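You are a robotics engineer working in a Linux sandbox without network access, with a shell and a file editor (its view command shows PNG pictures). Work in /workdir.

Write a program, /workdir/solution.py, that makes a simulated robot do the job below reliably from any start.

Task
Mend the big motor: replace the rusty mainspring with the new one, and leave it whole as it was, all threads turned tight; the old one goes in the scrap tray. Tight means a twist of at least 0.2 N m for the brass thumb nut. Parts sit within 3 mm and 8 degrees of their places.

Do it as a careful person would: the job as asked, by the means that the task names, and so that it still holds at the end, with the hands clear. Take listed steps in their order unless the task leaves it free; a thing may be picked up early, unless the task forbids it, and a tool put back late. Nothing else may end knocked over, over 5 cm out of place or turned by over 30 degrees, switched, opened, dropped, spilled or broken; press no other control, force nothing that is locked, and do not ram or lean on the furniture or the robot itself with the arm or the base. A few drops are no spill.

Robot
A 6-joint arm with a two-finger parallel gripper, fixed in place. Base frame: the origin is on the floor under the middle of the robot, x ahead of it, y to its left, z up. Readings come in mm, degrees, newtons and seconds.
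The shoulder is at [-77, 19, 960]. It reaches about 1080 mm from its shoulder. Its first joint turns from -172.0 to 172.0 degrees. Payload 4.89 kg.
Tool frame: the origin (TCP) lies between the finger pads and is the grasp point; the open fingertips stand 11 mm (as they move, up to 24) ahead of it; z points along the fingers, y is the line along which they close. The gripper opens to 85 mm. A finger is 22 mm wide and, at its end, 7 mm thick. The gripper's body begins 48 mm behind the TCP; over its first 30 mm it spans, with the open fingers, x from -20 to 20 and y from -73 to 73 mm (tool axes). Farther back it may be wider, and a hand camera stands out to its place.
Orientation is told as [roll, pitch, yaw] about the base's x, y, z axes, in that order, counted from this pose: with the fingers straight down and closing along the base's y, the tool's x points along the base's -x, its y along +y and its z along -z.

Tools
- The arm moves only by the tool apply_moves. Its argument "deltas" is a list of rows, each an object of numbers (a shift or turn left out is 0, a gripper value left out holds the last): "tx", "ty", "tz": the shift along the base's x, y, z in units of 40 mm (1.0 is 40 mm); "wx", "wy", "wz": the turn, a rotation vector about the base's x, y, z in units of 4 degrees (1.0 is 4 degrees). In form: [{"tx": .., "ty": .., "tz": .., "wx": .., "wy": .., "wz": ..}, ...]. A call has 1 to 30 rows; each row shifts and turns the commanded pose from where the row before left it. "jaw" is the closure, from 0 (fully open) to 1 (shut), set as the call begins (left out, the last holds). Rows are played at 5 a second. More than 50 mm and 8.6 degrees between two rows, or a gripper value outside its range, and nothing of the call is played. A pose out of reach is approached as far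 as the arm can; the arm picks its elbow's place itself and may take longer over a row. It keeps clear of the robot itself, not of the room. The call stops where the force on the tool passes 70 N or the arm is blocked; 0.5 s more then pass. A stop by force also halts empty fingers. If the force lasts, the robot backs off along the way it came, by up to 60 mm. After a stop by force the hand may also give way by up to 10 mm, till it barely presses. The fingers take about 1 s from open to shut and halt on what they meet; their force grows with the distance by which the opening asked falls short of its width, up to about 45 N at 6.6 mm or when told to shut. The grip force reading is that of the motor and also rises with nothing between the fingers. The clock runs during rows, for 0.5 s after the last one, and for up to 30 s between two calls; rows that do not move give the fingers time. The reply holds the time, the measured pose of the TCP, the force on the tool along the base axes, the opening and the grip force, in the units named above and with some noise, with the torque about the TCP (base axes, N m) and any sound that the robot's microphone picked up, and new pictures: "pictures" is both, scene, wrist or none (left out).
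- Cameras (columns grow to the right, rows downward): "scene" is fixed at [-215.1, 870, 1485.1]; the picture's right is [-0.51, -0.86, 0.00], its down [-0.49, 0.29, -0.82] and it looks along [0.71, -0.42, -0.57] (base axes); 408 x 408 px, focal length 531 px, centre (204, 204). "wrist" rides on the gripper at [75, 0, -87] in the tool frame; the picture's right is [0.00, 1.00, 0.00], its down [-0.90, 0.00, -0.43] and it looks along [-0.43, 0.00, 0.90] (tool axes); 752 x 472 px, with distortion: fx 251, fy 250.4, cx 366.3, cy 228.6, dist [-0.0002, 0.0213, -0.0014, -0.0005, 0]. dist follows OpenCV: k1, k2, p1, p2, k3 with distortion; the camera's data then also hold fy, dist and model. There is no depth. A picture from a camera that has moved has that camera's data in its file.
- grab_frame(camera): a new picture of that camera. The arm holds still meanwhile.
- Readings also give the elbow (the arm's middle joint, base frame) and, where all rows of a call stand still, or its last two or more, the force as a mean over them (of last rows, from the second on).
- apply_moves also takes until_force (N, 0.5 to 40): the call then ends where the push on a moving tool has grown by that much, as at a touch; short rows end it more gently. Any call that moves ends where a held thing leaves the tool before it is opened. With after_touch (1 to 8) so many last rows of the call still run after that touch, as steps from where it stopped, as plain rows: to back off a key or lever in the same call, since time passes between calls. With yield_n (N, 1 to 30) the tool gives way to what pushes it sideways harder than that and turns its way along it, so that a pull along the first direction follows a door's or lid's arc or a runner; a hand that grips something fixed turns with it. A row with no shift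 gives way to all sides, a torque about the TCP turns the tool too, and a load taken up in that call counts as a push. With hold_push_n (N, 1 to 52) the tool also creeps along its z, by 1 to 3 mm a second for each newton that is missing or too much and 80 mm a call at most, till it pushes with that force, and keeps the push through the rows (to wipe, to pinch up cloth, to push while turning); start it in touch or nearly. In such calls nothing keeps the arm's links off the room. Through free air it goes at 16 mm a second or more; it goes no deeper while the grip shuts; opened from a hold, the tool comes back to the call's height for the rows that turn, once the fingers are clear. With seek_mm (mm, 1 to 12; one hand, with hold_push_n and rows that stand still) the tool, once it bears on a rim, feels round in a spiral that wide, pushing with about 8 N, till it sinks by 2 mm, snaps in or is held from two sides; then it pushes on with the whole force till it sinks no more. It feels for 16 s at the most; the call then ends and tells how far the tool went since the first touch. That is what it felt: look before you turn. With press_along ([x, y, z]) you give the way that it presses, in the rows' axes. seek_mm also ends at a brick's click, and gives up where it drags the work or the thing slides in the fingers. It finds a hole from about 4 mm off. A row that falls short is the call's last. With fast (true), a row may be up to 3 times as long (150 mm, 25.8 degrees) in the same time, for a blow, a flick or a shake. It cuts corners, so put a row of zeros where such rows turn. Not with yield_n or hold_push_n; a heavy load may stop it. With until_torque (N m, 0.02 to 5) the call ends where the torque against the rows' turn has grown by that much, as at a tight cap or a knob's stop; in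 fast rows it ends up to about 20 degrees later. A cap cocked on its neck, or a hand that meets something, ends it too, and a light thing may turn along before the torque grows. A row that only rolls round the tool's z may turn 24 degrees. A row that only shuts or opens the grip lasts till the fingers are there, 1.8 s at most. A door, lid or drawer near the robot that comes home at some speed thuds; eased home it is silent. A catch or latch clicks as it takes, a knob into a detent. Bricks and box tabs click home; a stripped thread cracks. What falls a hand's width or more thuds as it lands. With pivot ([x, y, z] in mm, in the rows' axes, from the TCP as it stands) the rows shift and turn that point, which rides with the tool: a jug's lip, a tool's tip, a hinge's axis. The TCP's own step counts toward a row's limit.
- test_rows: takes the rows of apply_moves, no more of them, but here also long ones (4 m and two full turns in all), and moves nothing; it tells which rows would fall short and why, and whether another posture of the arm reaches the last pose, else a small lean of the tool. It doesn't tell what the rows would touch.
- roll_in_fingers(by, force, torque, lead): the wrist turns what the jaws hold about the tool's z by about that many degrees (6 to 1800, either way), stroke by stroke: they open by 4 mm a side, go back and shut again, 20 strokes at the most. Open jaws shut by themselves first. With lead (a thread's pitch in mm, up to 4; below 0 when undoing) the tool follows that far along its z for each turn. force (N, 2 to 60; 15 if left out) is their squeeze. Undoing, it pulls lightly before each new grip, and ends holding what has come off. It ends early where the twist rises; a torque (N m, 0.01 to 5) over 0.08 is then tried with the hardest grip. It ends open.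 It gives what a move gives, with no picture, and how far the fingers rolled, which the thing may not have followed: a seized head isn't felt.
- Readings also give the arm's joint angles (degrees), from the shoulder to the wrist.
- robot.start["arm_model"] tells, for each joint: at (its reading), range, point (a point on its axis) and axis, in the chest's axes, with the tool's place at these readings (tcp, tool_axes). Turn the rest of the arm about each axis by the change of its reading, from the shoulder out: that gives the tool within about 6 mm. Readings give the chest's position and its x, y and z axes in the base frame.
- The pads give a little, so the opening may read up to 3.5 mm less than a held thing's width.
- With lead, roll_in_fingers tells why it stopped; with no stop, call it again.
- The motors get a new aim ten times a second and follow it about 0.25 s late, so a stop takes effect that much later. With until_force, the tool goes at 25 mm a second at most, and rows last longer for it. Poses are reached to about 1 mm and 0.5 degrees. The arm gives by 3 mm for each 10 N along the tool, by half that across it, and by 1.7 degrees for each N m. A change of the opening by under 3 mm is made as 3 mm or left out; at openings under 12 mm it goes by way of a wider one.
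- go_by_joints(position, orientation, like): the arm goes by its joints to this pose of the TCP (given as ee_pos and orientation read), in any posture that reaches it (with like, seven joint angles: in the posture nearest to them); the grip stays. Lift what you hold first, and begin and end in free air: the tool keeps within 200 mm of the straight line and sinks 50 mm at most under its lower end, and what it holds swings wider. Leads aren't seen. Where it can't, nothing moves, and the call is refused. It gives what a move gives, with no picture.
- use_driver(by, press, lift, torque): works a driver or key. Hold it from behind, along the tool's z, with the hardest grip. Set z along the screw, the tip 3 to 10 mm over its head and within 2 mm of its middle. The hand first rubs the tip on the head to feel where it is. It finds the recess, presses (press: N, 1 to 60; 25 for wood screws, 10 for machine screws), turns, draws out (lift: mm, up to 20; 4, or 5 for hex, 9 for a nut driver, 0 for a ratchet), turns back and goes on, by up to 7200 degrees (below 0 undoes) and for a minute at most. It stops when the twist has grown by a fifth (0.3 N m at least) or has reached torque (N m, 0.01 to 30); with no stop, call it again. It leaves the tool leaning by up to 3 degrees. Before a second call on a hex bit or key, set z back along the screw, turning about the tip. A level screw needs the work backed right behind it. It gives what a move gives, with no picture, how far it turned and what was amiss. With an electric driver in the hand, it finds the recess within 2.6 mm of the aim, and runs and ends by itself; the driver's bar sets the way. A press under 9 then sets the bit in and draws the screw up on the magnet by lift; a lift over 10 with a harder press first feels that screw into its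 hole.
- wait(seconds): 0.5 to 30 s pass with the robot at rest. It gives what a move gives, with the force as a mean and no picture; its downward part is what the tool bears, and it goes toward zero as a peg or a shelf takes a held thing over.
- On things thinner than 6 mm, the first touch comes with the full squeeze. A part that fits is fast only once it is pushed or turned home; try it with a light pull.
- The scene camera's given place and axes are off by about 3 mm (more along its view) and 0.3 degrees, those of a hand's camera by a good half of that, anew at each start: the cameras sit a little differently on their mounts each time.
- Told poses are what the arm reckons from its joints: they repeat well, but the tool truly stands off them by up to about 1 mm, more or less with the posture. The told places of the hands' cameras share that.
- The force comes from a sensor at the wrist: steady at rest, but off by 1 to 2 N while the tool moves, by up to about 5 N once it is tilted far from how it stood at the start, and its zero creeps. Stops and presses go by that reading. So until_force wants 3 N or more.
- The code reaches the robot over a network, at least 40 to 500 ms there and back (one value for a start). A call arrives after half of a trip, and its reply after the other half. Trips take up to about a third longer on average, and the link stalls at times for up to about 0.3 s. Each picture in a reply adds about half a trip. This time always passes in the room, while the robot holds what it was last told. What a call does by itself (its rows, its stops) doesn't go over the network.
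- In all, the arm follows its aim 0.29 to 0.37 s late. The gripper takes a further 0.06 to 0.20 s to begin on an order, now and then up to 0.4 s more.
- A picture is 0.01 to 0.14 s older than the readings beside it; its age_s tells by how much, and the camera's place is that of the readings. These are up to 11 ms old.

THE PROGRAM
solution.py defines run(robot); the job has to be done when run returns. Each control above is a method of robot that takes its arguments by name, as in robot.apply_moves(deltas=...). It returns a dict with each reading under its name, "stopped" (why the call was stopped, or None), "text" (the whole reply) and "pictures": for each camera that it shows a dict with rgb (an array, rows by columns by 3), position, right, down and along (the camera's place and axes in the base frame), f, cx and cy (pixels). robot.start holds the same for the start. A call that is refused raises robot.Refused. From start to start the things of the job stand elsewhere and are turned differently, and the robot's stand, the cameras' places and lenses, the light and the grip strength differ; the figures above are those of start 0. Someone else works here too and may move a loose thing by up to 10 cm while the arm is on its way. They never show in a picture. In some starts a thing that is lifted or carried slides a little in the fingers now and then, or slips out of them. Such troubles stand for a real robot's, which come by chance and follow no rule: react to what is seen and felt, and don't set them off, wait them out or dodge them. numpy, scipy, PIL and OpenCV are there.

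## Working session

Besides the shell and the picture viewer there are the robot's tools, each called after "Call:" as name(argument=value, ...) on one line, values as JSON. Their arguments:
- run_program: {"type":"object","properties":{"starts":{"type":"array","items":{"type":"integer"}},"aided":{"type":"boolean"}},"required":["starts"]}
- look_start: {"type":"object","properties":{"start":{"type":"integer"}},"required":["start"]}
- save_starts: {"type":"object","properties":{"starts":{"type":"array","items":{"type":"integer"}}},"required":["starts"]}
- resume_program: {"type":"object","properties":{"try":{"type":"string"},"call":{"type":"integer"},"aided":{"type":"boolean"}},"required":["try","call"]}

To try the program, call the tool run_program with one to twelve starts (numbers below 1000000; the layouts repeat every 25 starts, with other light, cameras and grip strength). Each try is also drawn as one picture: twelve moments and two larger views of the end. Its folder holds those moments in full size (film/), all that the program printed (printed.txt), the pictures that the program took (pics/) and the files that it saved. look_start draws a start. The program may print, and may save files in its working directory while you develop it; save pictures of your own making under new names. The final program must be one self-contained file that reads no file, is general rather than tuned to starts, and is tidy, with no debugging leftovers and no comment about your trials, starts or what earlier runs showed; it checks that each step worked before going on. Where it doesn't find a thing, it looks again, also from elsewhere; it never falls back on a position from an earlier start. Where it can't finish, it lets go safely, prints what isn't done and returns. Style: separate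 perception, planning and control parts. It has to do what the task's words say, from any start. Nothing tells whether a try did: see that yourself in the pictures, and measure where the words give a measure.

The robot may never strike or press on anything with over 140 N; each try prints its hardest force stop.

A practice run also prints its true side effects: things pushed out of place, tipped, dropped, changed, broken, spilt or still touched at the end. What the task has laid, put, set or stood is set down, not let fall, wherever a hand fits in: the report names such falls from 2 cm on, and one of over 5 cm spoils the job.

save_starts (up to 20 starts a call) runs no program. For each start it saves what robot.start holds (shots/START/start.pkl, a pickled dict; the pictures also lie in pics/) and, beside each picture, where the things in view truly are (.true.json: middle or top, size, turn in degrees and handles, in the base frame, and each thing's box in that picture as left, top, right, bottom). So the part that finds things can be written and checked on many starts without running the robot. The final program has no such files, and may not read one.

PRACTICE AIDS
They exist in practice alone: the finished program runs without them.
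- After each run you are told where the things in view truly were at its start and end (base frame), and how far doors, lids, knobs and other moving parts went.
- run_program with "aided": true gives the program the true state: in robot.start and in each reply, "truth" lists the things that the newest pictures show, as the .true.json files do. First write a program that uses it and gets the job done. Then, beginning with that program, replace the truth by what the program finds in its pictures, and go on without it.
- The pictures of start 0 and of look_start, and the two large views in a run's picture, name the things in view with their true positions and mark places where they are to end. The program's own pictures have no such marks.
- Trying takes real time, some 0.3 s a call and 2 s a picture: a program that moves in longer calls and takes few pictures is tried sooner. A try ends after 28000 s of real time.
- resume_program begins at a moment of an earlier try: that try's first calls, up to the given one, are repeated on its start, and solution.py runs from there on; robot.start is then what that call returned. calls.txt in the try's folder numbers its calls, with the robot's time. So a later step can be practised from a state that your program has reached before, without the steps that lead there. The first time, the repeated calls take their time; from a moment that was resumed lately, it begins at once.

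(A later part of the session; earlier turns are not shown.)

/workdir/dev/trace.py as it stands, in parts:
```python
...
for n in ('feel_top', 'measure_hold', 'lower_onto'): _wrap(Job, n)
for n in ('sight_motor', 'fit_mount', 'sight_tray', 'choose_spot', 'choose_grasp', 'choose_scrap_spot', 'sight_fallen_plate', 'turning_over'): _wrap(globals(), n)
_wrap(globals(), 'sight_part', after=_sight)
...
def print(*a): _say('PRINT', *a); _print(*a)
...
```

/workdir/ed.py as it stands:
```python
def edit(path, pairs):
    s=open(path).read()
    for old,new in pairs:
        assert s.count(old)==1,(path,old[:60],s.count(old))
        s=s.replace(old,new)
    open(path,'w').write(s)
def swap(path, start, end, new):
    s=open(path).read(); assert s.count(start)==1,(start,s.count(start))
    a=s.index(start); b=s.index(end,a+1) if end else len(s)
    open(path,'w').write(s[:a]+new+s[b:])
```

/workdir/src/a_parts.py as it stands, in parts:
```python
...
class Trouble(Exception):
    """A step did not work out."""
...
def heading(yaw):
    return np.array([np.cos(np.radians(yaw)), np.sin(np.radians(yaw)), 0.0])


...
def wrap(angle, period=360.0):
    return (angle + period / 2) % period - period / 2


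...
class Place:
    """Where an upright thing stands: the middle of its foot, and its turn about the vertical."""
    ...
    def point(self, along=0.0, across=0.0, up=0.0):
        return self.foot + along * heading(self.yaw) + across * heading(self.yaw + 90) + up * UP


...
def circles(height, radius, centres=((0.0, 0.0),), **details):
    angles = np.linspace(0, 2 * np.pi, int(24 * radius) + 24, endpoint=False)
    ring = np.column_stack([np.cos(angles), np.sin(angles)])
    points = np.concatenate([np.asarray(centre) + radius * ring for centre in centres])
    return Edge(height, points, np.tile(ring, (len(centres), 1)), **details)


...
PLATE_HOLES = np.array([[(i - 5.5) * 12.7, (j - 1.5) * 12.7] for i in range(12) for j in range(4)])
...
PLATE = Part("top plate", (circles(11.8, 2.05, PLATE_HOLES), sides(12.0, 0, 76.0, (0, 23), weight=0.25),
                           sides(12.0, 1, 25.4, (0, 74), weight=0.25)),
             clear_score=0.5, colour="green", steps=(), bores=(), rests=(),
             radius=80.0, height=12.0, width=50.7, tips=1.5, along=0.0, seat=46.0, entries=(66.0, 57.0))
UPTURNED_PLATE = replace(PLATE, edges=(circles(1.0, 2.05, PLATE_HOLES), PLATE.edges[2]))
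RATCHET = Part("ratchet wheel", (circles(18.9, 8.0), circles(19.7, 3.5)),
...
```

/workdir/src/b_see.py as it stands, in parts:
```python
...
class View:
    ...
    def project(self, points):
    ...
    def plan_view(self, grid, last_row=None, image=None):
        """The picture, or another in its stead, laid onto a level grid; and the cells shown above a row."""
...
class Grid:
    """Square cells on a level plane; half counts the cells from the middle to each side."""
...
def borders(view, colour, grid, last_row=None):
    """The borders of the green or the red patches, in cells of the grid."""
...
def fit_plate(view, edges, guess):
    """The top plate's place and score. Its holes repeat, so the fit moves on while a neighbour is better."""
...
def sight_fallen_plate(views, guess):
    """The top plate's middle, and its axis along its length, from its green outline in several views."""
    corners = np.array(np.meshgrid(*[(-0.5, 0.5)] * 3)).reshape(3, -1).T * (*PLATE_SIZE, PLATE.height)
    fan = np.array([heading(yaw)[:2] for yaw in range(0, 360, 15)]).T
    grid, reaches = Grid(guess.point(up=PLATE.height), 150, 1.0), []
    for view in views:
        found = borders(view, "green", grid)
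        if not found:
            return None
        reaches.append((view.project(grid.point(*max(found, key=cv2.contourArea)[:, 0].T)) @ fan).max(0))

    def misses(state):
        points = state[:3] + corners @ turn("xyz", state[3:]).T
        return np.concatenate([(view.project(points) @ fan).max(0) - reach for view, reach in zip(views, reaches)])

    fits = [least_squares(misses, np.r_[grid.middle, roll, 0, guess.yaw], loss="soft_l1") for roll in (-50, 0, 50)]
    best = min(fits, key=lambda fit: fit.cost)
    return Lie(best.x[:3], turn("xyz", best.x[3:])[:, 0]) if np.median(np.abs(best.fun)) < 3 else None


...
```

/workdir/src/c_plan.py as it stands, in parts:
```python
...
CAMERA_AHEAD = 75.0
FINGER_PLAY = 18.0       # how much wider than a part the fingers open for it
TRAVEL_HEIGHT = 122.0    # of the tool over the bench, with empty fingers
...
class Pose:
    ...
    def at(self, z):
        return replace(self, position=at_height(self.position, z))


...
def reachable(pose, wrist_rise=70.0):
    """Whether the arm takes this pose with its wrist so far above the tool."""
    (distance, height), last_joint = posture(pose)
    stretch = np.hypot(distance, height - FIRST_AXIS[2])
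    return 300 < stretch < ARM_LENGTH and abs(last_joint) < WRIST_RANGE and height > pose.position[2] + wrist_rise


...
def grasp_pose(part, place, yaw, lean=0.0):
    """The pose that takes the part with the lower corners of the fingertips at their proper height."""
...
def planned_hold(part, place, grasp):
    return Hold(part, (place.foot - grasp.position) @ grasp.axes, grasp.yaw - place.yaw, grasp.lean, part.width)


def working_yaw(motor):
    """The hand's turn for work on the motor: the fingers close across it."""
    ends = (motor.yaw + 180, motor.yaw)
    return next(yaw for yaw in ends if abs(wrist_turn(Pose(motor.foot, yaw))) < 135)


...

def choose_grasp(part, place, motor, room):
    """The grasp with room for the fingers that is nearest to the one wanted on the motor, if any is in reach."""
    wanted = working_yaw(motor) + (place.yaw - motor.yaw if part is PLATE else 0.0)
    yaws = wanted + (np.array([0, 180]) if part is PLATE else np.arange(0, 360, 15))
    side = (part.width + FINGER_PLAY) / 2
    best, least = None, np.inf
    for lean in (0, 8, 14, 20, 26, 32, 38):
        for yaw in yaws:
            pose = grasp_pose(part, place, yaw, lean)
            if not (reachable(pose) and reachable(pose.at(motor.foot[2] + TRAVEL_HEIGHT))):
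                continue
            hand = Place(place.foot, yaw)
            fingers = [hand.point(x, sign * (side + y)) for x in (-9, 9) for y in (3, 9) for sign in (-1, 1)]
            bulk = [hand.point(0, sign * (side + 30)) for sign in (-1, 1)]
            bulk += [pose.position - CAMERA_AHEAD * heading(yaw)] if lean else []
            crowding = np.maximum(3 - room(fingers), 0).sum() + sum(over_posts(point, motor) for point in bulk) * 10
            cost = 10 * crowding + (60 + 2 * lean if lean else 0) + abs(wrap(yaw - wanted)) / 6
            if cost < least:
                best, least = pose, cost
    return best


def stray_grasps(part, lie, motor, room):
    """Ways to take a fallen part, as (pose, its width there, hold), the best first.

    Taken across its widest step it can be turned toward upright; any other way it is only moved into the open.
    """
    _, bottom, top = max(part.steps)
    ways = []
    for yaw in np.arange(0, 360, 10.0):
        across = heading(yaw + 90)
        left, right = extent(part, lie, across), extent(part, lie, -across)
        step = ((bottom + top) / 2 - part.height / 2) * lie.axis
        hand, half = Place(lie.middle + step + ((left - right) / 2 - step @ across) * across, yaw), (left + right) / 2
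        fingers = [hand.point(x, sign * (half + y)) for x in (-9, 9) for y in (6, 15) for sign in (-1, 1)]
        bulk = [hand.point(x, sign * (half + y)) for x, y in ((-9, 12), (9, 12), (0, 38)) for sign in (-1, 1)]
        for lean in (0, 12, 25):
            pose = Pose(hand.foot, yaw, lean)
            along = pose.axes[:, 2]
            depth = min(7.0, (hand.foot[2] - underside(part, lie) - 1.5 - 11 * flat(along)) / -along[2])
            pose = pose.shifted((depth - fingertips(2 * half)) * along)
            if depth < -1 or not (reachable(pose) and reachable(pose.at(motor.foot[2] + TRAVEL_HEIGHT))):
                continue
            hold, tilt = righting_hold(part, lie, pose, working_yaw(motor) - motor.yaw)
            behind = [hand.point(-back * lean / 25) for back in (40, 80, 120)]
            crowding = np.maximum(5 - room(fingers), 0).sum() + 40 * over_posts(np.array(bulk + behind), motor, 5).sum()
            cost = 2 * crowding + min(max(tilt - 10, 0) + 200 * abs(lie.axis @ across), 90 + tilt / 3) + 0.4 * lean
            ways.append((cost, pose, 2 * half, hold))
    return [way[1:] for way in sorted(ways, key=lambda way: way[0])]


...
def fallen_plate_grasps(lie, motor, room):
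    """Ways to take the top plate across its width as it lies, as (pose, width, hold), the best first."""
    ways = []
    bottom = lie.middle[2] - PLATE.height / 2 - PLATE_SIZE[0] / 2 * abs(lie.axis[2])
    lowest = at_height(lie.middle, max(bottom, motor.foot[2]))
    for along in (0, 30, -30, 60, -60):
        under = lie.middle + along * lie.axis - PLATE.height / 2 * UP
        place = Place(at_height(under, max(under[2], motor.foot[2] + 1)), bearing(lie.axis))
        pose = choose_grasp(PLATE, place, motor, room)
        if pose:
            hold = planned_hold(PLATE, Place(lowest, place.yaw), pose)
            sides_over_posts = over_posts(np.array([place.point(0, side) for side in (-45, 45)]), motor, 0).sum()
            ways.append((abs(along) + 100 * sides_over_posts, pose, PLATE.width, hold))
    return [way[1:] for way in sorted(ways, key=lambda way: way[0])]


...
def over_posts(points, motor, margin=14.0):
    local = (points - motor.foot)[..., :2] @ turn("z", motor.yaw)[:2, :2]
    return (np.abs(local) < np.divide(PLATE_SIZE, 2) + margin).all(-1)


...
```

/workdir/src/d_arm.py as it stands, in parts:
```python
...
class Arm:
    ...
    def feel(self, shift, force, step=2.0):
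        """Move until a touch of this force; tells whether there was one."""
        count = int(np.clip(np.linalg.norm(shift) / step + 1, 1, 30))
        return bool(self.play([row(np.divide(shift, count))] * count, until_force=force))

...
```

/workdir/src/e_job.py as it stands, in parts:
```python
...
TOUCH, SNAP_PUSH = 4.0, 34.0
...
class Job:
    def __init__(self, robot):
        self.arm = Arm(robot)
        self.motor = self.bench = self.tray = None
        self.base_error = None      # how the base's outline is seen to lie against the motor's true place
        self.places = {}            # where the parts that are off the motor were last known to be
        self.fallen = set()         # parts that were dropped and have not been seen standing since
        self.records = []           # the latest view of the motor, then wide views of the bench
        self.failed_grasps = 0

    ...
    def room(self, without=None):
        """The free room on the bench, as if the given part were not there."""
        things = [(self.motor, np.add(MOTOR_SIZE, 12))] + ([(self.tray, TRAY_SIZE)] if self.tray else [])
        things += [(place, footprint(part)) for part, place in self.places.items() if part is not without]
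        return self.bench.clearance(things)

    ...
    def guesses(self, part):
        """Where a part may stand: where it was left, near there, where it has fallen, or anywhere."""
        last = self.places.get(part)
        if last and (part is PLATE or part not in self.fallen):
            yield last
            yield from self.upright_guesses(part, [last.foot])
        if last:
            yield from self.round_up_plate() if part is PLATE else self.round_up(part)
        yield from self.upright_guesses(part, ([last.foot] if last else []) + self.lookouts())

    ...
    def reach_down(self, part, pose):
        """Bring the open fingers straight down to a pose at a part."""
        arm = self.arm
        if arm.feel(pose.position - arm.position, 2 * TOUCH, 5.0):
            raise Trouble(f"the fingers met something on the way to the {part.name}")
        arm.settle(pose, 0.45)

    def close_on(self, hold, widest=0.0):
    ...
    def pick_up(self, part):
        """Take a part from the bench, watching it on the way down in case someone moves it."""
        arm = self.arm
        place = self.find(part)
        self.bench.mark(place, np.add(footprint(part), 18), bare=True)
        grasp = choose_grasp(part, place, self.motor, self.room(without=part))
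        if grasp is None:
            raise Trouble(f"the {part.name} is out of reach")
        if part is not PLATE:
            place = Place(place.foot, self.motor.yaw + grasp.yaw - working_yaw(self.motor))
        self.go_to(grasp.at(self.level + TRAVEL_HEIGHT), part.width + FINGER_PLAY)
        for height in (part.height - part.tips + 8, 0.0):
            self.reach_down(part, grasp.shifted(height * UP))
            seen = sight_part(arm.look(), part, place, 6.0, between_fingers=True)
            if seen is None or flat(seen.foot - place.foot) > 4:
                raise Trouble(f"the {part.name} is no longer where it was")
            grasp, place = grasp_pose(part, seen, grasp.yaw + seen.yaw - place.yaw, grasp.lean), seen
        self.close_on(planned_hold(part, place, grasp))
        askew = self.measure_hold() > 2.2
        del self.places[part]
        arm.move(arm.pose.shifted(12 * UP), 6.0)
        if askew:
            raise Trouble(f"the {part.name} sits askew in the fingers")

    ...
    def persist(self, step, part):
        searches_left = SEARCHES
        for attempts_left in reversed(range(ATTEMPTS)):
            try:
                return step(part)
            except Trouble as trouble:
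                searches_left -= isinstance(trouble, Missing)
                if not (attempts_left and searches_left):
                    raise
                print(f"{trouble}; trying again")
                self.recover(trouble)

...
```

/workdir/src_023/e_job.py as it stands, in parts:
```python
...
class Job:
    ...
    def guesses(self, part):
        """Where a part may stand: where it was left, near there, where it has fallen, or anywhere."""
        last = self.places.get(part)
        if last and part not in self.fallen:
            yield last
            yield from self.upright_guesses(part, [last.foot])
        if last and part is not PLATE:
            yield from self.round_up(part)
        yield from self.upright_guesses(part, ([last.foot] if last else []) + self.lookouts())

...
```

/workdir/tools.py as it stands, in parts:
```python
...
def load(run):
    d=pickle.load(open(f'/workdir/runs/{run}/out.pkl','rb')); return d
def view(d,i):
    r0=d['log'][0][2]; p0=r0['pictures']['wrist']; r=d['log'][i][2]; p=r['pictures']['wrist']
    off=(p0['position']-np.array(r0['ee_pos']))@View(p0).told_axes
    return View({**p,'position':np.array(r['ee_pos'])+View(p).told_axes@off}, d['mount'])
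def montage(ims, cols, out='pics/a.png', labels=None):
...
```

View /workdir/pics/a.png

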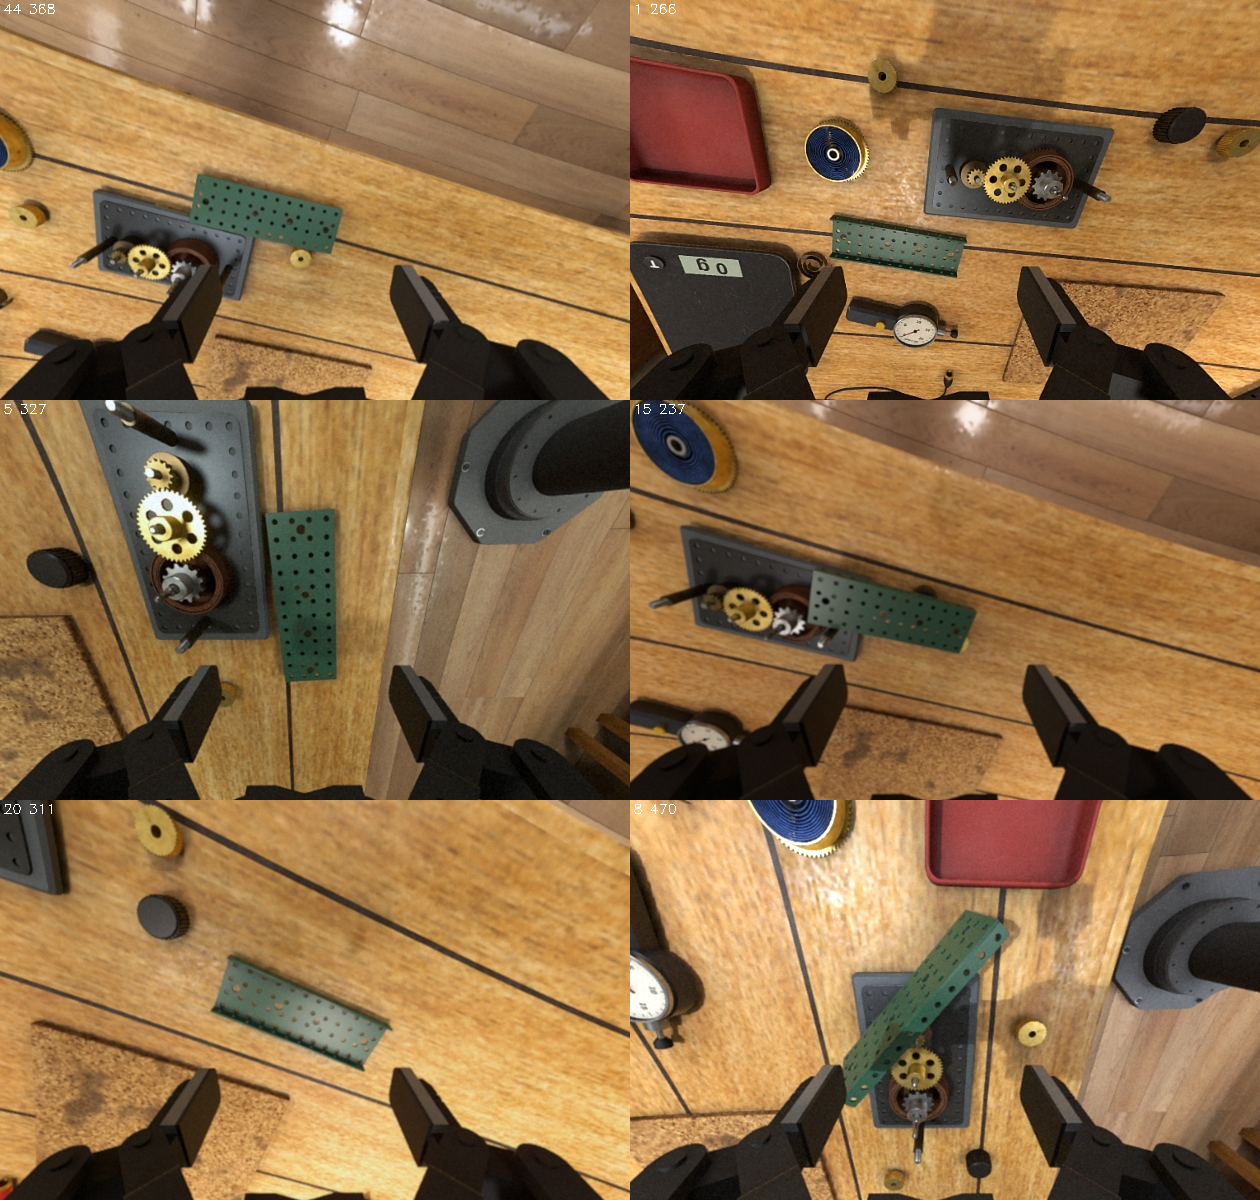

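```bash
cd /workdir; for r in 015 016 017 018 019 022 023; do echo "$r: $(ls -d runs/${r}_* 2>/dev/null | wc -l) runs"; grep -h "slipped" runs/${r}_*/printed.txt 2>/dev/null | sed 's/; trying again//' | sort | uniq -c; done; grep -l "top plate slipped" runs/01[0-9]_*/printed.txt runs/02[23]_*/printed.txt; sed -n '/ 308 /,/ 336 /p' runs/025_start44/trace.txt | cut -c1-200 | tail -8; grep -n "" runs/025_start44/calls.txt | sed -n 328,337p | cut -c1-250
```

```text
015: 1 runs
016: 6 runs
017: 10 runs
      1 the new mainspring slipped out of the fingers
      1 the train wheel slipped out of the fingers
018: 12 runs
      1 the new mainspring slipped out of the fingers
      3 the rusty mainspring slipped out of the fingers
      1 the second thumb nut slipped out of the fingers
019: 6 runs
      1 the first thumb nut slipped out of the fingers
      2 the top plate slipped out of the fingers
      1 the train wheel slipped out of the fingers
      1 the winding knob slipped out of the fingers
022: 6 runs
      1 the rusty mainspring slipped out of the fingers
      1 the second thumb nut slipped out of the fingers
      2 the train wheel slipped out of the fingers
023: 12 runs
      1 the new mainspring slipped out of the fingers
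      1 the ratchet wheel slipped out of the fingers
      1 the top plate slipped out of the fingers
      1 the train wheel slipped out of the fingers
runs/019_start17/printed.txt
runs/023_start44/printed.txt
 372  1389s   choose_grasp (top plate (399.4 614.4 762.7 y138.55) (540.6 583.6 760.4 y-44.82) ) -> [399.4 614.4 784.2 y-41.5 l0]
 372  1389s   choose_grasp (top plate (444.3 574.6 763.3 y138.55) (540.6 583.6 760.4 y-44.82) ) -> [444.3 574.6 784.8 y-41.5 l0]
 372  1389s   choose_grasp (top plate (376.9 634.2 762.4 y138.55) (540.6 583.6 760.4 y-44.82) ) -> [376.9 634.2 783.9 y-41.5 l0]
 372  1389s   choose_grasp (top plate (466.8 554.8 763.6 y138.55) (540.6 583.6 760.4 y-44.82) ) -> [466.8 554.8 785.1 y-41.5 l0]
 372  1389s > set_right ( top plate <421.8 594.5 769.0 tilt 91 to 139> (([421.8 594.5 784.5 y-41.5 l0] 50.70 ) ([399.4 614.4 784.2 y-41.5 l0] 50.70 ) ([444.3 574.6 784.8 y-41.5 l0] 50.70 ) ([376.9 634
 374  1399s     feel ([-1.1, -0.9, -98.1] 8.00 5.00) True [443.3, 575.0, 791.2]  w 64.8
 374  1399s PRINT Stopped: the fingers met something on the way to the top plate. Not done: find; toss; find; toss; find; toss; find.
 374  1399s > recover ()
328:328 1266.2 s apply_moves
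329:329 1271.2 s apply_moves
330:330 1272.6 s apply_moves
331:331 1274.0 s apply_moves
332:332 1275.4 s apply_moves
333:333 1276.8 s apply_moves
334:334 1279.5 s apply_moves
335:335 1282.8 s apply_moves
336:336 1285.7 s apply_moves
337:337 1287.6 s apply_moves
```

```bash
cd /workdir; cat > /tmp/m.py <<'EOF'
from tools import *
ims=[];lab=[]
for s,c,g in ((1,262,(689,717)),(15,233,(507,716)),(20,311,(401,838)),(8,470,(697,572))):
    d=load(f'025_start{s}')
    idx=[k for k in range(c,len(d['log'])) if 'wrist' in d['log'][k][2].get('pictures',{})][:4]
    for i in idx:
        v=view(d,i); grid=Grid(np.array([*g,772.]),150,1.0)
        im,sh=v.plan_view(grid); im=np.clip(im,0,255).astype(np.uint8).copy()
        cv2.drawContours(im,borders(v,'green',grid),-1,(255,0,255),1)
        ims.append(im); lab.append(f'{s} {i}')
montage(ims,4,labels=lab)
EOF
python3 - < /tmp/m.py
```

```text
(no output)
```

View /workdir/pics/a.png

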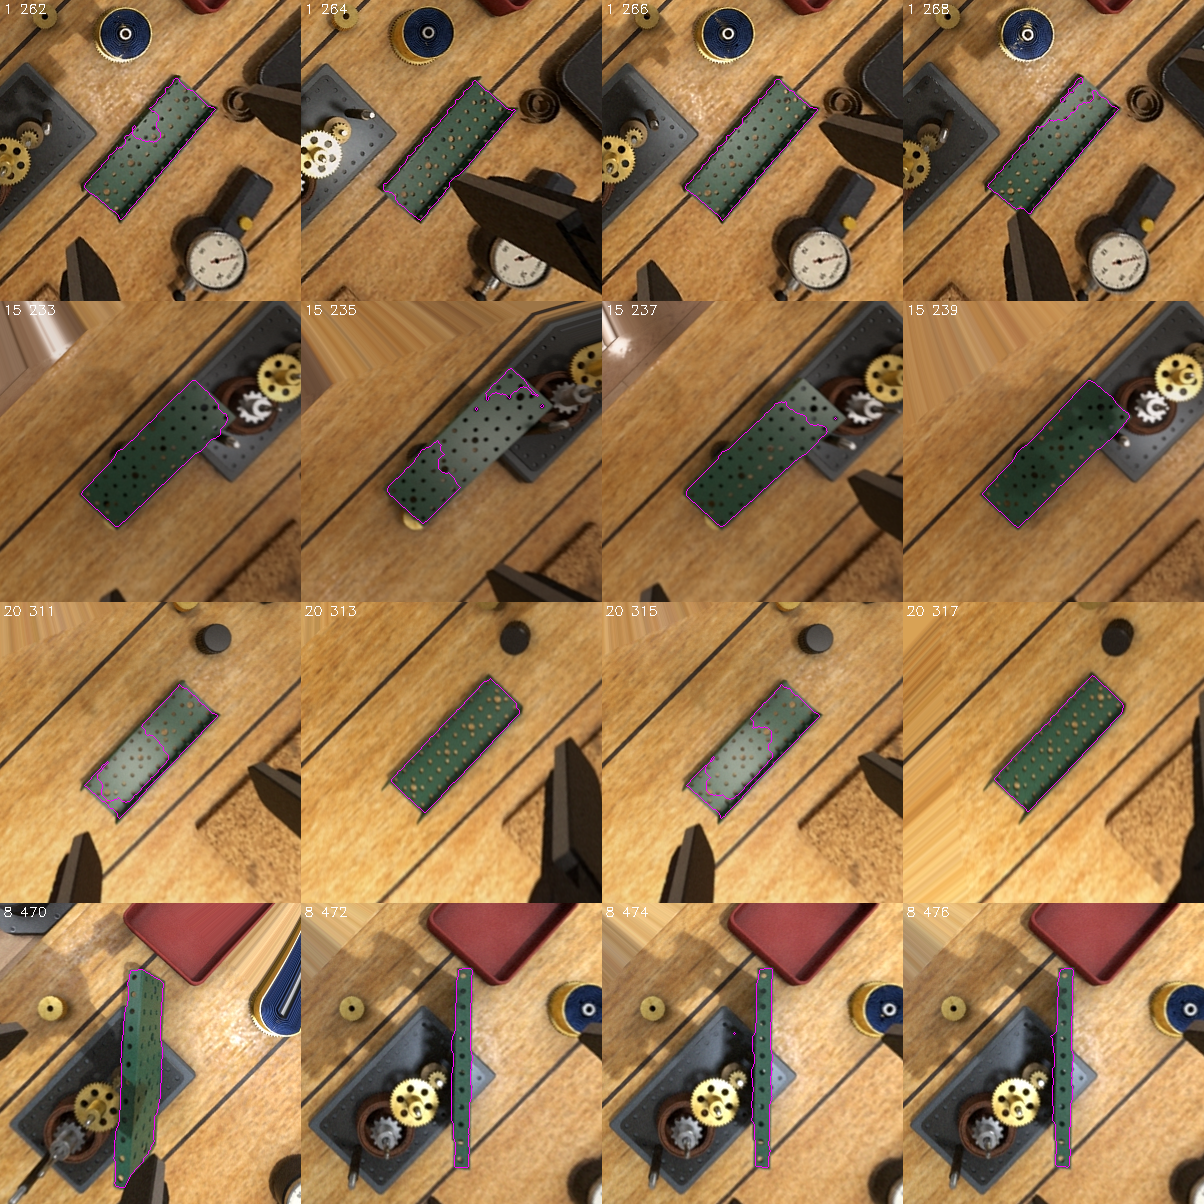

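```bash
cd /workdir; cat > /tmp/m.py <<'EOF'
from tools import *
d=load('025_start44')
for i in range(328,337):
    n,k,r=d['log'][i]; print(i, {a:b for a,b in k.items() if a!='deltas'}, r['ee_pos'], r['gripper_width'], r['force'], r['stopped'])
d=load('025_start20')
for i in (311,315):
    v=view(d,i)
    for g in (Place(np.array([399.4,838.1,760.8]),-44.98),):
        for p in (PLATE,UPTURNED_PLATE):
            pl,s=fit_plate(v,p.edges,g); print(i,pl.foot,pl.yaw,s)
EOF
python3 - < /tmp/m.py; sed -n '/^ 304 /,/^ 319 /p' runs/025_start20/trace.txt | cut -c1-170
```

```text
328 {'jaw': 0.23882352941176466} [426.4, 601.5, 881.6] 65.2 [-0.2, -0.1, 0.9] None
329 {'until_force': 8.0} [427.4, 602.4, 788.9] 66.0 [-0.3, 0.2, 6.3] None
330 {} [426.8, 602.2, 788.4] 66.4 [-0.1, 1.8, 11.0] None
331 {} [426.9, 602.0, 788.4] 66.8 [0.5, 3.3, 15.1] None
332 {} [427.0, 601.8, 788.2] 67.2 [0.0, 5.3, 18.3] None
333 {} [426.8, 601.8, 788.1] 67.2 [1.5, 4.8, 20.2] None
334 {'jaw': 1.0} [428.4, 602.8, 794.6] 42.8 [5.0, 6.4, 33.1] None
335 {'jaw': 0.19176470588235295} [428.2, 603.2, 797.6] 68.8 [-0.2, -0.1, 1.0] None
336 {} [424.0, 598.6, 861.4] 68.8 [-0.7, -0.1, 0.7] None
311 [397.98254979 837.16876008 760.8       ] -46.56593822542136 0.2235938908612437
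311 [401.01485201 838.61402151 760.8       ] -46.513713473023685 0.48845973155466726
315 [398.37014333 836.74588341 760.8       ] -46.514286331264486 0.22664474441539337
315 [400.99218026 838.71806666 760.8       ] -46.506695651108274 0.4918768117458582
 304  1145s     feel ([-0.0, -0.0, -18.0] 4.00 1.00) True [442.0, 795.9, 784.5] foot (399.4 838.1 760.8 y-44.80) w 52.1
 304  1145s   lower_onto ( (399.8 837.8 760.8 y-44.98)) -> 0.03
 309  1155s    sight top plate score 0.17 NONE TRUE d=[1.6, -0.1, -0.8] tilt 180 yaw 133.0
 311  1162s    sight top plate score 0.32 NONE TRUE d=[1.6, -0.1, -0.8] tilt 180 yaw 133.0
 313  1168s   survey
 313  1168s   sight_tray ( [576.6, 618.6, 760.8] 0.20) -> None
 315  1172s    sight top plate score 0.20 NONE TRUE d=[-5.3, 7.5, -0.8] tilt 180 yaw 133.0
 317  1180s   survey
 317  1180s   sight_tray ( [576.6, 618.6, 760.8] 0.20) -> None
 319  1185s    sight top plate score 0.24 NONE TRUE d=[-17.9, 20.1, -0.8] tilt 180 yaw 133.0
```

```bash
cd /workdir; cat > /tmp/e.py <<'EOF'
from ed import *
edit('src/a_parts.py', [
("UPTURNED_PLATE = replace(PLATE, edges=(circles(1.0, 2.05, PLATE_HOLES), PLATE.edges[2]))",
 "UPTURNED_PLATE = replace(PLATE, edges=(circles(1.0, 2.05, PLATE_HOLES), PLATE.edges[2]), clear_score=0.36)"),
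])
edit('src/b_see.py', [
("""    grid, reaches = Grid(guess.point(up=PLATE.height), 150, 1.0), []
    for view in views:
        found = borders(view, "green", grid)
        if not found:
            return None
        reaches.append((view.project(grid.point(*max(found, key=cv2.contourArea)[:, 0].T)) @ fan).max(0))
""", """    grid, reaches = Grid(guess.point(up=PLATE.height), 115, 1.0), []
    for view in views:
        found = [border[:, 0] for border in borders(view, "green", grid) if cv2.contourArea(border) > 80]
        if not found:
            return None
        reaches.append((view.project(grid.point(*np.concatenate(found).T)) @ fan).max(0))
"""),
])
swap('src/c_plan.py', "def choose_grasp(", "def stray_grasps(", '''def upright_grasps(part, place, motor, room):
    """Grasps in reach as (cost, pose), the best first: with room for the fingers, and like the one on the motor."""
    wanted = working_yaw(motor) + (place.yaw - motor.yaw if part is PLATE else 0.0)
    yaws = wanted + (np.array([0, 180]) if part is PLATE else np.arange(0, 360, 15))
    side = (part.width + FINGER_PLAY) / 2
    grasps = []
    for lean in (0, 8, 14, 20, 26, 32, 38):
        for yaw in yaws:
            pose = grasp_pose(part, place, yaw, lean)
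            if not (reachable(pose) and reachable(pose.at(motor.foot[2] + TRAVEL_HEIGHT))):
                continue
            hand = Place(place.foot, yaw)
            fingers = [hand.point(x, sign * (side + y)) for x in (-9, 9) for y in (3, 9) for sign in (-1, 1)]
            bulk = [hand.point(0, sign * (side + 30)) for sign in (-1, 1)]
            bulk += [pose.position - CAMERA_AHEAD * heading(yaw)] if lean else []
            crowding = np.maximum(3 - room(fingers), 0).sum() + sum(over_posts(point, motor) for point in bulk) * 10
            grasps.append((10 * crowding + (60 + 2 * lean if lean else 0) + abs(wrap(yaw - wanted)) / 6, pose))
    return sorted(grasps, key=lambda grasp: grasp[0])


''')
edit('src/c_plan.py', [
("""    for along in (0, 30, -30, 60, -60):
""", """    for along in range(-60, 61, 20):
"""),
("""        pose = choose_grasp(PLATE, place, motor, room)
        if pose:
            hold = planned_hold(PLATE, Place(lowest, place.yaw), pose)
            sides_over_posts = over_posts(np.array([place.point(0, side) for side in (-45, 45)]), motor, 0).sum()
            ways.append((abs(along) + 100 * sides_over_posts, pose, PLATE.width, hold))
""", """        for cost, pose in upright_grasps(PLATE, place, motor, room)[:1]:
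            hold = planned_hold(PLATE, Place(lowest, place.yaw), pose)
            sides_over_posts = over_posts(np.array([place.point(0, side) for side in (-45, 45)]), motor, 0).sum()
            ways.append((cost + abs(along) + 100 * sides_over_posts, pose, PLATE.width, hold))
"""),
])
edit('src/e_job.py', [
("""        grasp = choose_grasp(part, place, self.motor, self.room(without=part))
        if grasp is None:
            raise Trouble(f"the {part.name} is out of reach")
""", """        grasps = upright_grasps(part, place, self.motor, self.room(without=part))
        if not grasps:
            self.astray.add(part)
            raise Trouble(f"the {part.name} is out of reach")
        _, grasp = grasps[0]
"""),
("""        if last and (part is PLATE or part not in self.fallen):""", """        if last and part not in self.fallen:"""),
("""        if arm.feel(pose.position - arm.position, 2 * TOUCH, 5.0):
""", """        if arm.feel(pose.position - arm.position, 2 * TOUCH, 5.0):
            if part in self.places:
                self.astray.add(part)
"""),
("""# parts that were dropped and have not been seen standing since""", """# parts that were dropped or are hemmed in, till they are seen standing"""),
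])
s=open('src/e_job.py').read().replace('self.fallen = set()         #','self.astray = set()         #').replace('self.fallen','self.astray'); open('src/e_job.py','w').write(s)
EOF
python3 - < /tmp/e.py; sed -i "s/'choose_grasp', //" dev/trace.py; grep -n "fallen\b" src/*.py dev/*.py | grep -v '"""'; grep -n "choose_grasp" src/*.py dev/*.py; ./build.sh trace plate; awk 'length>120' src/*.py
```

```text
src/b_see.py:290:# ---- Parts that have fallen --------------------------------------------------------------------------
src/e_job.py:293:            self.mark_fallen(trouble.part, trouble.place)
src/e_job.py:297:    def mark_fallen(self, part, place):
src/e_job.py:331:            self.mark_fallen(part, Place(lie.middle))
src/e_job.py:366:            self.mark_fallen(part, Place(lie.middle))
src/e_job.py:406:            self.mark_fallen(part, self.seat(part))
dev/lay.py:27:    job.mark_fallen(part, job.places[part])
```

Call:
run_program(starts=[44,5,15,20,3,11], aided=true)

```text
start 44: the program ran to its end; ended at 1698 s after 492 calls; force stops 0; side effects: none; picture: runs/026_start44/film.png
truly, at the start (base frame, mm): new mainspring middle [610.0, 413.0, 769.0], turned -110.0 degrees; brass train wheel middle [550.0, 575.0, 795.0], turned -45.0 degrees; green top plate middle [541.0, 584.0, 812.0], turned -45.0 degrees; brass thumb nut middle [496.0, 628.0, 824.0], turned -45.0 degrees; brass thumb nut middle [586.0, 539.0, 824.0], turned -45.0 degrees; black winding knob middle [524.0, 601.0, 832.0], turned -45.0 degrees; rusty mainspring middle [524.0, 601.0, 785.0], turned -45.0 degrees; scrap tray top [749.0, 368.0, 764.0], turned -45.0 degrees; big clockwork motor middle [541.0, 584.0, 798.0], turned -45.0 degrees
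truly, at the end (base frame, mm): new mainspring middle [610.0, 413.0, 769.0], turned -110.0 degrees; ratchet wheel middle [531.0, 610.0, 804.0], turned -68.0 degrees; brass train wheel middle [554.0, 581.0, 795.0], turned -51.0 degrees; green top plate middle [532.0, 639.0, 799.0], turned -29.0 degrees; brass thumb nut middle [413.0, 653.0, 766.0], turned 74.0 degrees; brass thumb nut middle [702.0, 562.0, 766.0], turned -11.0 degrees; black winding knob middle [605.0, 676.0, 769.0], turned -45.0 degrees; rusty mainspring middle [531.0, 610.0, 785.0], turned -68.0 degrees; scrap tray top [749.0, 368.0, 764.0], turned -45.0 degrees; big clockwork motor middle [546.0, 591.0, 798.0], turned -52.0 degrees; tachometer spindle middle [720.0, 724.0, 770.0], turned to -0.0 degrees (shut 0.0, open 360.0); hand tachometer middle [763.0, 657.0, 772.0], turned 123.0 degrees; broken mainspring middle [784.0, 533.0, 764.0], turned -45.0 degrees; scrap tray middle [749.0, 368.0, 772.0], turned -45.0 degrees; cork work board middle [569.0, 874.0, 764.0], turned -44.0 degrees; black lead plug middle [788.0, 803.0, 767.0], turned -45.0 degrees
truly, parts that move: tachometer spindle turns from 0 (shut) to 360 (open) degrees: -0 at the start, -0 to -0 on the way, -0 at the end; tachometer pointer turns from 0 (shut) to 270 (open) degrees: 0 at the start, 0 to 0 on the way, 0 at the end; zero button slides from 0 (shut) to 3 (open) mm: -0 at the start, -0 to -0 on the way, -0 at the end; smooth black clockwork motor winding square turns from 0 (shut) to -360 (open) degrees: 0 at the start, 0 to 0 on the way, 0 at the end; kitchen scale tare button slides from 0 (shut) to 2 (open) mm: -0 at the start, -0 to -0 on the way, -0 at the end; smooth black motor brake lever turns from 0 (shut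) to -22 (open) degrees: 0 at the start, 0 to 0 on the way, 0 at the end; smooth black motor reversing lever turns from 0 (shut) to -20 (open) degrees: 0 at the start, 0 to 0 on the way, 0 at the end; electric motor reversing lever turns from 0 (shut) to 28 (open) degrees: 0 at the start, 0 to 0 on the way, 0 at the end
the second thumb nut slipped out of the fingers; trying again
the fingers met something on the way to the second thumb nut; trying again
the top plate slipped out of the fingers; trying again
the fingers did not close on the top plate; trying again
the fingers did not close on the top plate; trying again
the fingers did not close on the top plate; trying again
the fingers met something on the way to the top plate; trying again
the fingers met something on the way to the top plate; trying again
the top plate was not found; trying again
the arm did not get where it was sent; trying again
Stopped: the fingers did not close on the top plate. Not done: find; toss; find; toss; find; toss; find.

start 5: the program ran to its end; ended at 1510 s after 447 calls; force stops 0; side effects: none; picture: runs/026_start5/film.png
truly, at the start (base frame, mm): new mainspring middle [513.0, 488.0, 769.0], turned -87.0 degrees; ratchet wheel middle [453.0, 671.0, 804.0], turned -45.0 degrees; brass train wheel middle [479.0, 645.0, 795.0], turned -45.0 degrees; green top plate middle [470.0, 654.0, 812.0], turned -45.0 degrees; brass thumb nut middle [425.0, 699.0, 824.0], turned -45.0 degrees; brass thumb nut middle [515.0, 609.0, 824.0], turned -45.0 degrees; black winding knob middle [453.0, 671.0, 832.0], turned -45.0 degrees; rusty mainspring middle [453.0, 671.0, 785.0], turned -45.0 degrees; scrap tray top [679.0, 438.0, 764.0], turned -45.0 degrees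; big clockwork motor middle [470.0, 654.0, 798.0], turned -45.0 degrees
truly, at the end (base frame, mm): new mainspring middle [513.0, 488.0, 769.0], turned -87.0 degrees; ratchet wheel middle [453.0, 671.0, 804.0], turned -44.0 degrees; brass train wheel middle [479.0, 645.0, 795.0], turned -46.0 degrees; green top plate middle [258.0, 769.0, 766.0], turned -45.0 degrees; brass thumb nut middle [361.0, 756.0, 766.0], turned -81.0 degrees; brass thumb nut middle [576.0, 548.0, 766.0], turned -105.0 degrees; black winding knob middle [533.0, 746.0, 769.0], turned -45.0 degrees; rusty mainspring middle [454.0, 671.0, 785.0], turned -45.0 degrees; scrap tray top [679.0, 438.0, 764.0], turned -45.0 degrees; big clockwork motor middle [470.0, 654.0, 798.0], turned -45.0 degrees; tachometer spindle middle [650.0, 794.0, 770.0], turned to -0.0 degrees (shut 0.0, open 360.0); hand tachometer middle [693.0, 728.0, 772.0], turned 123.0 degrees; broken mainspring middle [714.0, 603.0, 764.0], turned -45.0 degrees; scrap tray middle [679.0, 438.0, 772.0], turned -45.0 degrees; cork work board middle [499.0, 944.0, 764.0], turned -44.0 degrees; black lead plug middle [718.0, 874.0, 767.0], turned -45.0 degrees
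truly, parts that move: zero button slides from 0 (shut) to 3 (open) mm: -0 at the start, -0 to -0 on the way, -0 at the end; tachometer spindle turns from 0 (shut) to 360 (open) degrees: -0 at the start, -0 to -0 on the way, -0 at the end; tachometer pointer turns from 0 (shut) to 270 (open) degrees: 0 at the start, 0 to 0 on the way, 0 at the end; smooth black clockwork motor winding square turns from 0 (shut) to -360 (open) degrees: 0 at the start, 0 to 0 on the way, 0 at the end; kitchen scale tare button slides from 0 (shut) to 2 (open) mm: -0 at the start, -0 to -0 on the way, -0 at the end; outer terminal nut turns from 0 (shut) to 360 (open) degrees: -0 at the start, -0 to -0 on the way, -0 at the end; inner terminal nut turns from 0 (shut) to 360 (open) degrees: -0 at the start, -0 to -0 on the way, -0 at the end; electric motor reversing lever turns from 0 (shut) to 28 (open) degrees: 0 at the start, 0 to 0 on the way, 0 at the end
the top plate slipped out of the fingers; trying again
the top plate slipped out of the fingers; trying again
the top plate slipped out of the fingers; trying again
The motor is mended.

start 15: the program ran to its end; ended at 897 s after 219 calls; force stops 0; side effects: none; picture: runs/026_start15/film.png
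truly, at the start (base frame, mm): new mainspring middle [580.0, 525.0, 769.0], turned 56.0 degrees; brass train wheel middle [620.0, 645.0, 795.0], turned -45.0 degrees; green top plate middle [612.0, 654.0, 812.0], turned -45.0 degrees; brass thumb nut middle [567.0, 699.0, 824.0], turned -45.0 degrees; brass thumb nut middle [657.0, 609.0, 824.0], turned -45.0 degrees; black winding knob middle [595.0, 671.0, 832.0], turned -45.0 degrees; rusty mainspring middle [595.0, 671.0, 785.0], turned -45.0 degrees; scrap tray top [820.0, 438.0, 764.0], turned -45.0 degrees; big clockwork motor middle [612.0, 654.0, 798.0], turned -45.0 degrees
truly, at the end (base frame, mm): new mainspring middle [580.0, 525.0, 769.0], turned 56.0 degrees; ratchet wheel middle [595.0, 671.0, 804.0], turned -45.0 degrees; brass train wheel middle [620.0, 645.0, 795.0], turned -45.0 degrees; green top plate middle [500.0, 752.0, 775.0], turned -65.0 degrees; brass thumb nut middle [464.0, 716.0, 766.0], turned -149.0 degrees; brass thumb nut middle [682.0, 527.0, 766.0], turned 53.0 degrees; black winding knob middle [508.0, 762.0, 769.0], turned -53.0 degrees; rusty mainspring middle [595.0, 671.0, 785.0], turned -45.0 degrees; scrap tray top [820.0, 438.0, 764.0], turned -45.0 degrees; big clockwork motor middle [612.0, 654.0, 798.0], turned -45.0 degrees; zero button middle [845.0, 711.0, 783.0], slid to -0.0 (shut 0.0, open 3.0); tachometer spindle middle [791.0, 794.0, 770.0], turned to -0.0 degrees (shut 0.0, open 360.0); hand tachometer middle [834.0, 728.0, 772.0], turned 123.0 degrees; broken mainspring middle [855.0, 603.0, 764.0], turned -45.0 degrees; scrap tray middle [820.0, 438.0, 772.0], turned -45.0 degrees; cork work board middle [640.0, 944.0, 764.0], turned -44.0 degrees
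truly, parts that move: zero button slides from 0 (shut) to 3 (open) mm: -0 at the start, -0 to -0 on the way, -0 at the end; tachometer pointer turns from 0 (shut) to 270 (open) degrees: 0 at the start, 0 to 0 on the way, 0 at the end; tachometer spindle turns from 0 (shut) to 360 (open) degrees: -0 at the start, -0 to -0 on the way, -0 at the end; kitchen scale tare button slides from 0 (shut) to 2 (open) mm: -0 at the start, -0 to -0 on the way, -0 at the end; smooth black clockwork motor winding square turns from 0 (shut) to -360 (open) degrees: 0 at the start, 0 to 0 on the way, 0 at the end; electric motor reversing lever turns from 0 (shut) to 28 (open) degrees: 0 at the start, 0 to 0 on the way, 0 at the end; smooth black clockwork motor drive shaft turns from 0 (shut) to 360 (open) degrees: 0 at the start, 0 to 0 on the way, 0 at the end; smooth black motor brake lever turns from 0 (shut) to -22 (open) degrees: 0 at the start, 0 to 0 on the way, 0 at the end
the top plate was not found; trying again
the top plate was not found; trying again
Stopped: the top plate was not found. Not done: find; toss; find; toss; find; toss; find; toss; find.

start 20: the program ran to its end; ended at 1178 s after 315 calls; force stops 0; side effects: none; picture: runs/026_start20/film.png
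truly, at the start (base frame, mm): new mainspring middle [726.0, 517.0, 769.0], turned 179.0 degrees; brass train wheel middle [585.0, 610.0, 795.0], turned -45.0 degrees; green top plate middle [576.0, 619.0, 812.0], turned -45.0 degrees; brass thumb nut middle [531.0, 664.0, 824.0], turned -45.0 degrees; brass thumb nut middle [621.0, 574.0, 824.0], turned -45.0 degrees; black winding knob middle [559.0, 636.0, 832.0], turned -45.0 degrees; rusty mainspring middle [559.0, 636.0, 785.0], turned -45.0 degrees; scrap tray top [785.0, 403.0, 764.0], turned -45.0 degrees
truly, at the end (base frame, mm): new mainspring middle [726.0, 517.0, 769.0], turned 179.0 degrees; ratchet wheel middle [559.0, 636.0, 804.0], turned -44.0 degrees; brass train wheel middle [585.0, 610.0, 795.0], turned -45.0 degrees; green top plate middle [536.0, 673.0, 806.0], turned -35.0 degrees; brass thumb nut middle [433.0, 680.0, 766.0], turned 77.0 degrees; brass thumb nut middle [647.0, 492.0, 766.0], turned 52.0 degrees; black winding knob middle [469.0, 725.0, 769.0], turned -46.0 degrees; rusty mainspring middle [559.0, 635.0, 785.0], turned -45.0 degrees; scrap tray top [785.0, 403.0, 764.0], turned -45.0 degrees; big clockwork motor middle [576.0, 619.0, 798.0], turned -45.0 degrees; tachometer spindle middle [756.0, 759.0, 770.0], turned to -0.0 degrees (shut 0.0, open 360.0); hand tachometer middle [799.0, 692.0, 772.0], turned 123.0 degrees; broken mainspring middle [820.0, 568.0, 764.0], turned -45.0 degrees; scrap tray middle [785.0, 403.0, 772.0], turned -45.0 degrees; cork work board middle [605.0, 909.0, 764.0], turned -44.0 degrees; black lead plug middle [824.0, 838.0, 767.0], turned -45.0 degrees
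truly, parts that move: zero button slides from 0 (shut) to 3 (open) mm: -0 at the start, -0 to -0 on the way, -0 at the end; tachometer spindle turns from 0 (shut) to 360 (open) degrees: -0 at the start, -0 to -0 on the way, -0 at the end; tachometer pointer turns from 0 (shut) to 270 (open) degrees: 0 at the start, 0 to 0 on the way, 0 at the end; kitchen scale tare button slides from 0 (shut) to 2 (open) mm: -0 at the start, -0 to -0 on the way, -0 at the end; smooth black clockwork motor winding square turns from 0 (shut) to -360 (open) degrees: 0 at the start, 0 to 0 on the way, 0 at the end; smooth black clockwork motor drive shaft turns from 0 (shut) to 360 (open) degrees: 0 at the start, 0 to 0 on the way, 0 at the end; electric motor reversing lever turns from 0 (shut) to 28 (open) degrees: 0 at the start, 0 to 0 on the way, 0 at the end; inner terminal nut turns from 0 (shut) to 360 (open) degrees: -0 at the start, -0 to -0 on the way, -0 at the end
the top plate slipped out of the fingers; trying again
the top plate was not found; trying again
the top plate was not found; trying again
Stopped: the top plate was not found. Not done: find; toss; find; toss; find; toss; find.

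start 3: the program ran to its end; ended at 1808 s after 507 calls; force stops 0; side effects: none; picture: runs/026_start3/film.png
truly, at the start (base frame, mm): new mainspring middle [697.0, 513.0, 769.0], turned -120.0 degrees; brass train wheel middle [620.0, 645.0, 795.0], turned -45.0 degrees; green top plate middle [612.0, 654.0, 812.0], turned -45.0 degrees; brass thumb nut middle [567.0, 699.0, 824.0], turned -45.0 degrees; brass thumb nut middle [657.0, 609.0, 824.0], turned -45.0 degrees; black winding knob middle [595.0, 671.0, 832.0], turned -45.0 degrees; rusty mainspring middle [595.0, 671.0, 785.0], turned -45.0 degrees; scrap tray top [820.0, 438.0, 764.0], turned -45.0 degrees
truly, at the end (base frame, mm): new mainspring middle [697.0, 513.0, 769.0], turned -120.0 degrees; ratchet wheel middle [588.0, 668.0, 804.0], turned -43.0 degrees; brass train wheel middle [616.0, 645.0, 795.0], turned -40.0 degrees; green top plate middle [374.0, 794.0, 766.0], turned 139.0 degrees; brass thumb nut middle [459.0, 714.0, 766.0], turned 94.0 degrees; brass thumb nut middle [739.0, 568.0, 766.0], turned 52.0 degrees; black winding knob middle [591.0, 830.0, 769.0], turned -67.0 degrees; rusty mainspring middle [588.0, 668.0, 785.0], turned -43.0 degrees; scrap tray top [820.0, 438.0, 764.0], turned -45.0 degrees; big clockwork motor middle [607.0, 653.0, 798.0], turned -40.0 degrees; tachometer spindle middle [791.0, 794.0, 770.0], turned to -0.0 degrees (shut 0.0, open 360.0); hand tachometer middle [834.0, 728.0, 772.0], turned 123.0 degrees; broken mainspring middle [855.0, 603.0, 764.0], turned -45.0 degrees; scrap tray middle [820.0, 438.0, 772.0], turned -45.0 degrees; cork work board middle [640.0, 944.0, 764.0], turned -44.0 degrees; black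 lead plug middle [859.0, 874.0, 767.0], turned -45.0 degrees
truly, parts that move: tachometer spindle turns from 0 (shut) to 360 (open) degrees: -0 at the start, -0 to -0 on the way, -0 at the end; tachometer pointer turns from 0 (shut) to 270 (open) degrees: 0 at the start, 0 to 0 on the way, 0 at the end; zero button slides from 0 (shut) to 3 (open) mm: -0 at the start, -0 to -0 on the way, -0 at the end; kitchen scale tare button slides from 0 (shut) to 2 (open) mm: -0 at the start, -0 to -0 on the way, -0 at the end; smooth black clockwork motor winding square turns from 0 (shut) to -360 (open) degrees: 0 at the start, 0 to 0 on the way, 0 at the end; smooth black clockwork motor drive shaft turns from 0 (shut) to 360 (open) degrees: 0 at the start, 0 to 0 on the way, 0 at the end; electric motor reversing lever turns from 0 (shut) to 28 (open) degrees: 0 at the start, 0 to 0 on the way, 0 at the end; smooth black motor brake lever turns from 0 (shut) to -22 (open) degrees: 0 at the start, 0 to 0 on the way, 0 at the end
the fingers did not close on the top plate; trying again
the fingers did not close on the top plate; trying again
the fingers did not close on the top plate; trying again
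the fingers did not close on the top plate; trying again
the fingers did not close on the top plate; trying again
the fingers did not close on the top plate; trying again
the fingers met something on the way to the top plate; trying again
The motor is mended.

start 11: the program ran to its end; ended at 1086 s after 296 calls; force stops 0; side effects: none; picture: runs/026_start11/film.png
truly, at the start (base frame, mm): new mainspring middle [493.0, 786.0, 769.0], turned -163.0 degrees; brass train wheel middle [620.0, 645.0, 795.0], turned -45.0 degrees; green top plate middle [612.0, 654.0, 812.0], turned -45.0 degrees; brass thumb nut middle [567.0, 699.0, 824.0], turned -45.0 degrees; brass thumb nut middle [657.0, 609.0, 824.0], turned -45.0 degrees; black winding knob middle [595.0, 671.0, 832.0], turned -45.0 degrees; rusty mainspring middle [595.0, 671.0, 785.0], turned -45.0 degrees; scrap tray top [820.0, 438.0, 764.0], turned -45.0 degrees
truly, at the end (base frame, mm): new mainspring middle [493.0, 786.0, 769.0], turned -163.0 degrees; ratchet wheel middle [595.0, 671.0, 804.0], turned -44.0 degrees; brass train wheel middle [620.0, 645.0, 795.0], turned -45.0 degrees; green top plate middle [563.0, 700.0, 804.0], turned -120.0 degrees; brass thumb nut middle [491.0, 632.0, 766.0], turned 75.0 degrees; brass thumb nut middle [690.0, 534.0, 766.0], turned 53.0 degrees; black winding knob middle [470.0, 712.0, 769.0], turned -46.0 degrees; rusty mainspring middle [595.0, 671.0, 785.0], turned -43.0 degrees; scrap tray top [820.0, 438.0, 764.0], turned -45.0 degrees; big clockwork motor middle [612.0, 654.0, 798.0], turned -45.0 degrees; zero button middle [845.0, 711.0, 783.0], slid to -0.0 (shut 0.0, open 3.0); tachometer spindle middle [791.0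, 794.0, 770.0], turned to -0.0 degrees (shut 0.0, open 360.0); hand tachometer middle [834.0, 728.0, 772.0], turned 123.0 degrees; broken mainspring middle [855.0, 603.0, 764.0], turned -45.0 degrees; scrap tray middle [820.0, 438.0, 772.0], turned -45.0 degrees; cork work board middle [640.0, 944.0, 764.0], turned -44.0 degrees
truly, parts that move: tachometer spindle turns from 0 (shut) to 360 (open) degrees: -0 at the start, -0 to -0 on the way, -0 at the end; tachometer pointer turns from 0 (shut) to 270 (open) degrees: 0 at the start, 0 to 0 on the way, 0 at the end; zero button slides from 0 (shut) to 3 (open) mm: -0 at the start, -0 to -0 on the way, -0 at the end; kitchen scale tare button slides from 0 (shut) to 2 (open) mm: -0 at the start, -0 to -0 on the way, -0 at the end; smooth black clockwork motor winding square turns from 0 (shut) to -360 (open) degrees: 0 at the start, 0 to 0 on the way, 0 at the end; electric motor reversing lever turns from 0 (shut) to 28 (open) degrees: 0 at the start, 0 to 0 on the way, 0 at the end; outer terminal nut turns from 0 (shut) to 360 (open) degrees: -0 at the start, -0 to -0 on the way, -0 at the end; inner terminal nut turns from 0 (shut) to 360 (open) degrees: -0 at the start, -0 to -0 on the way, -0 at the end
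the top plate was not found; trying again
the top plate was not found; trying again
Stopped: the top plate was not found. Not done: find; toss; find; toss; find; toss; find.
```

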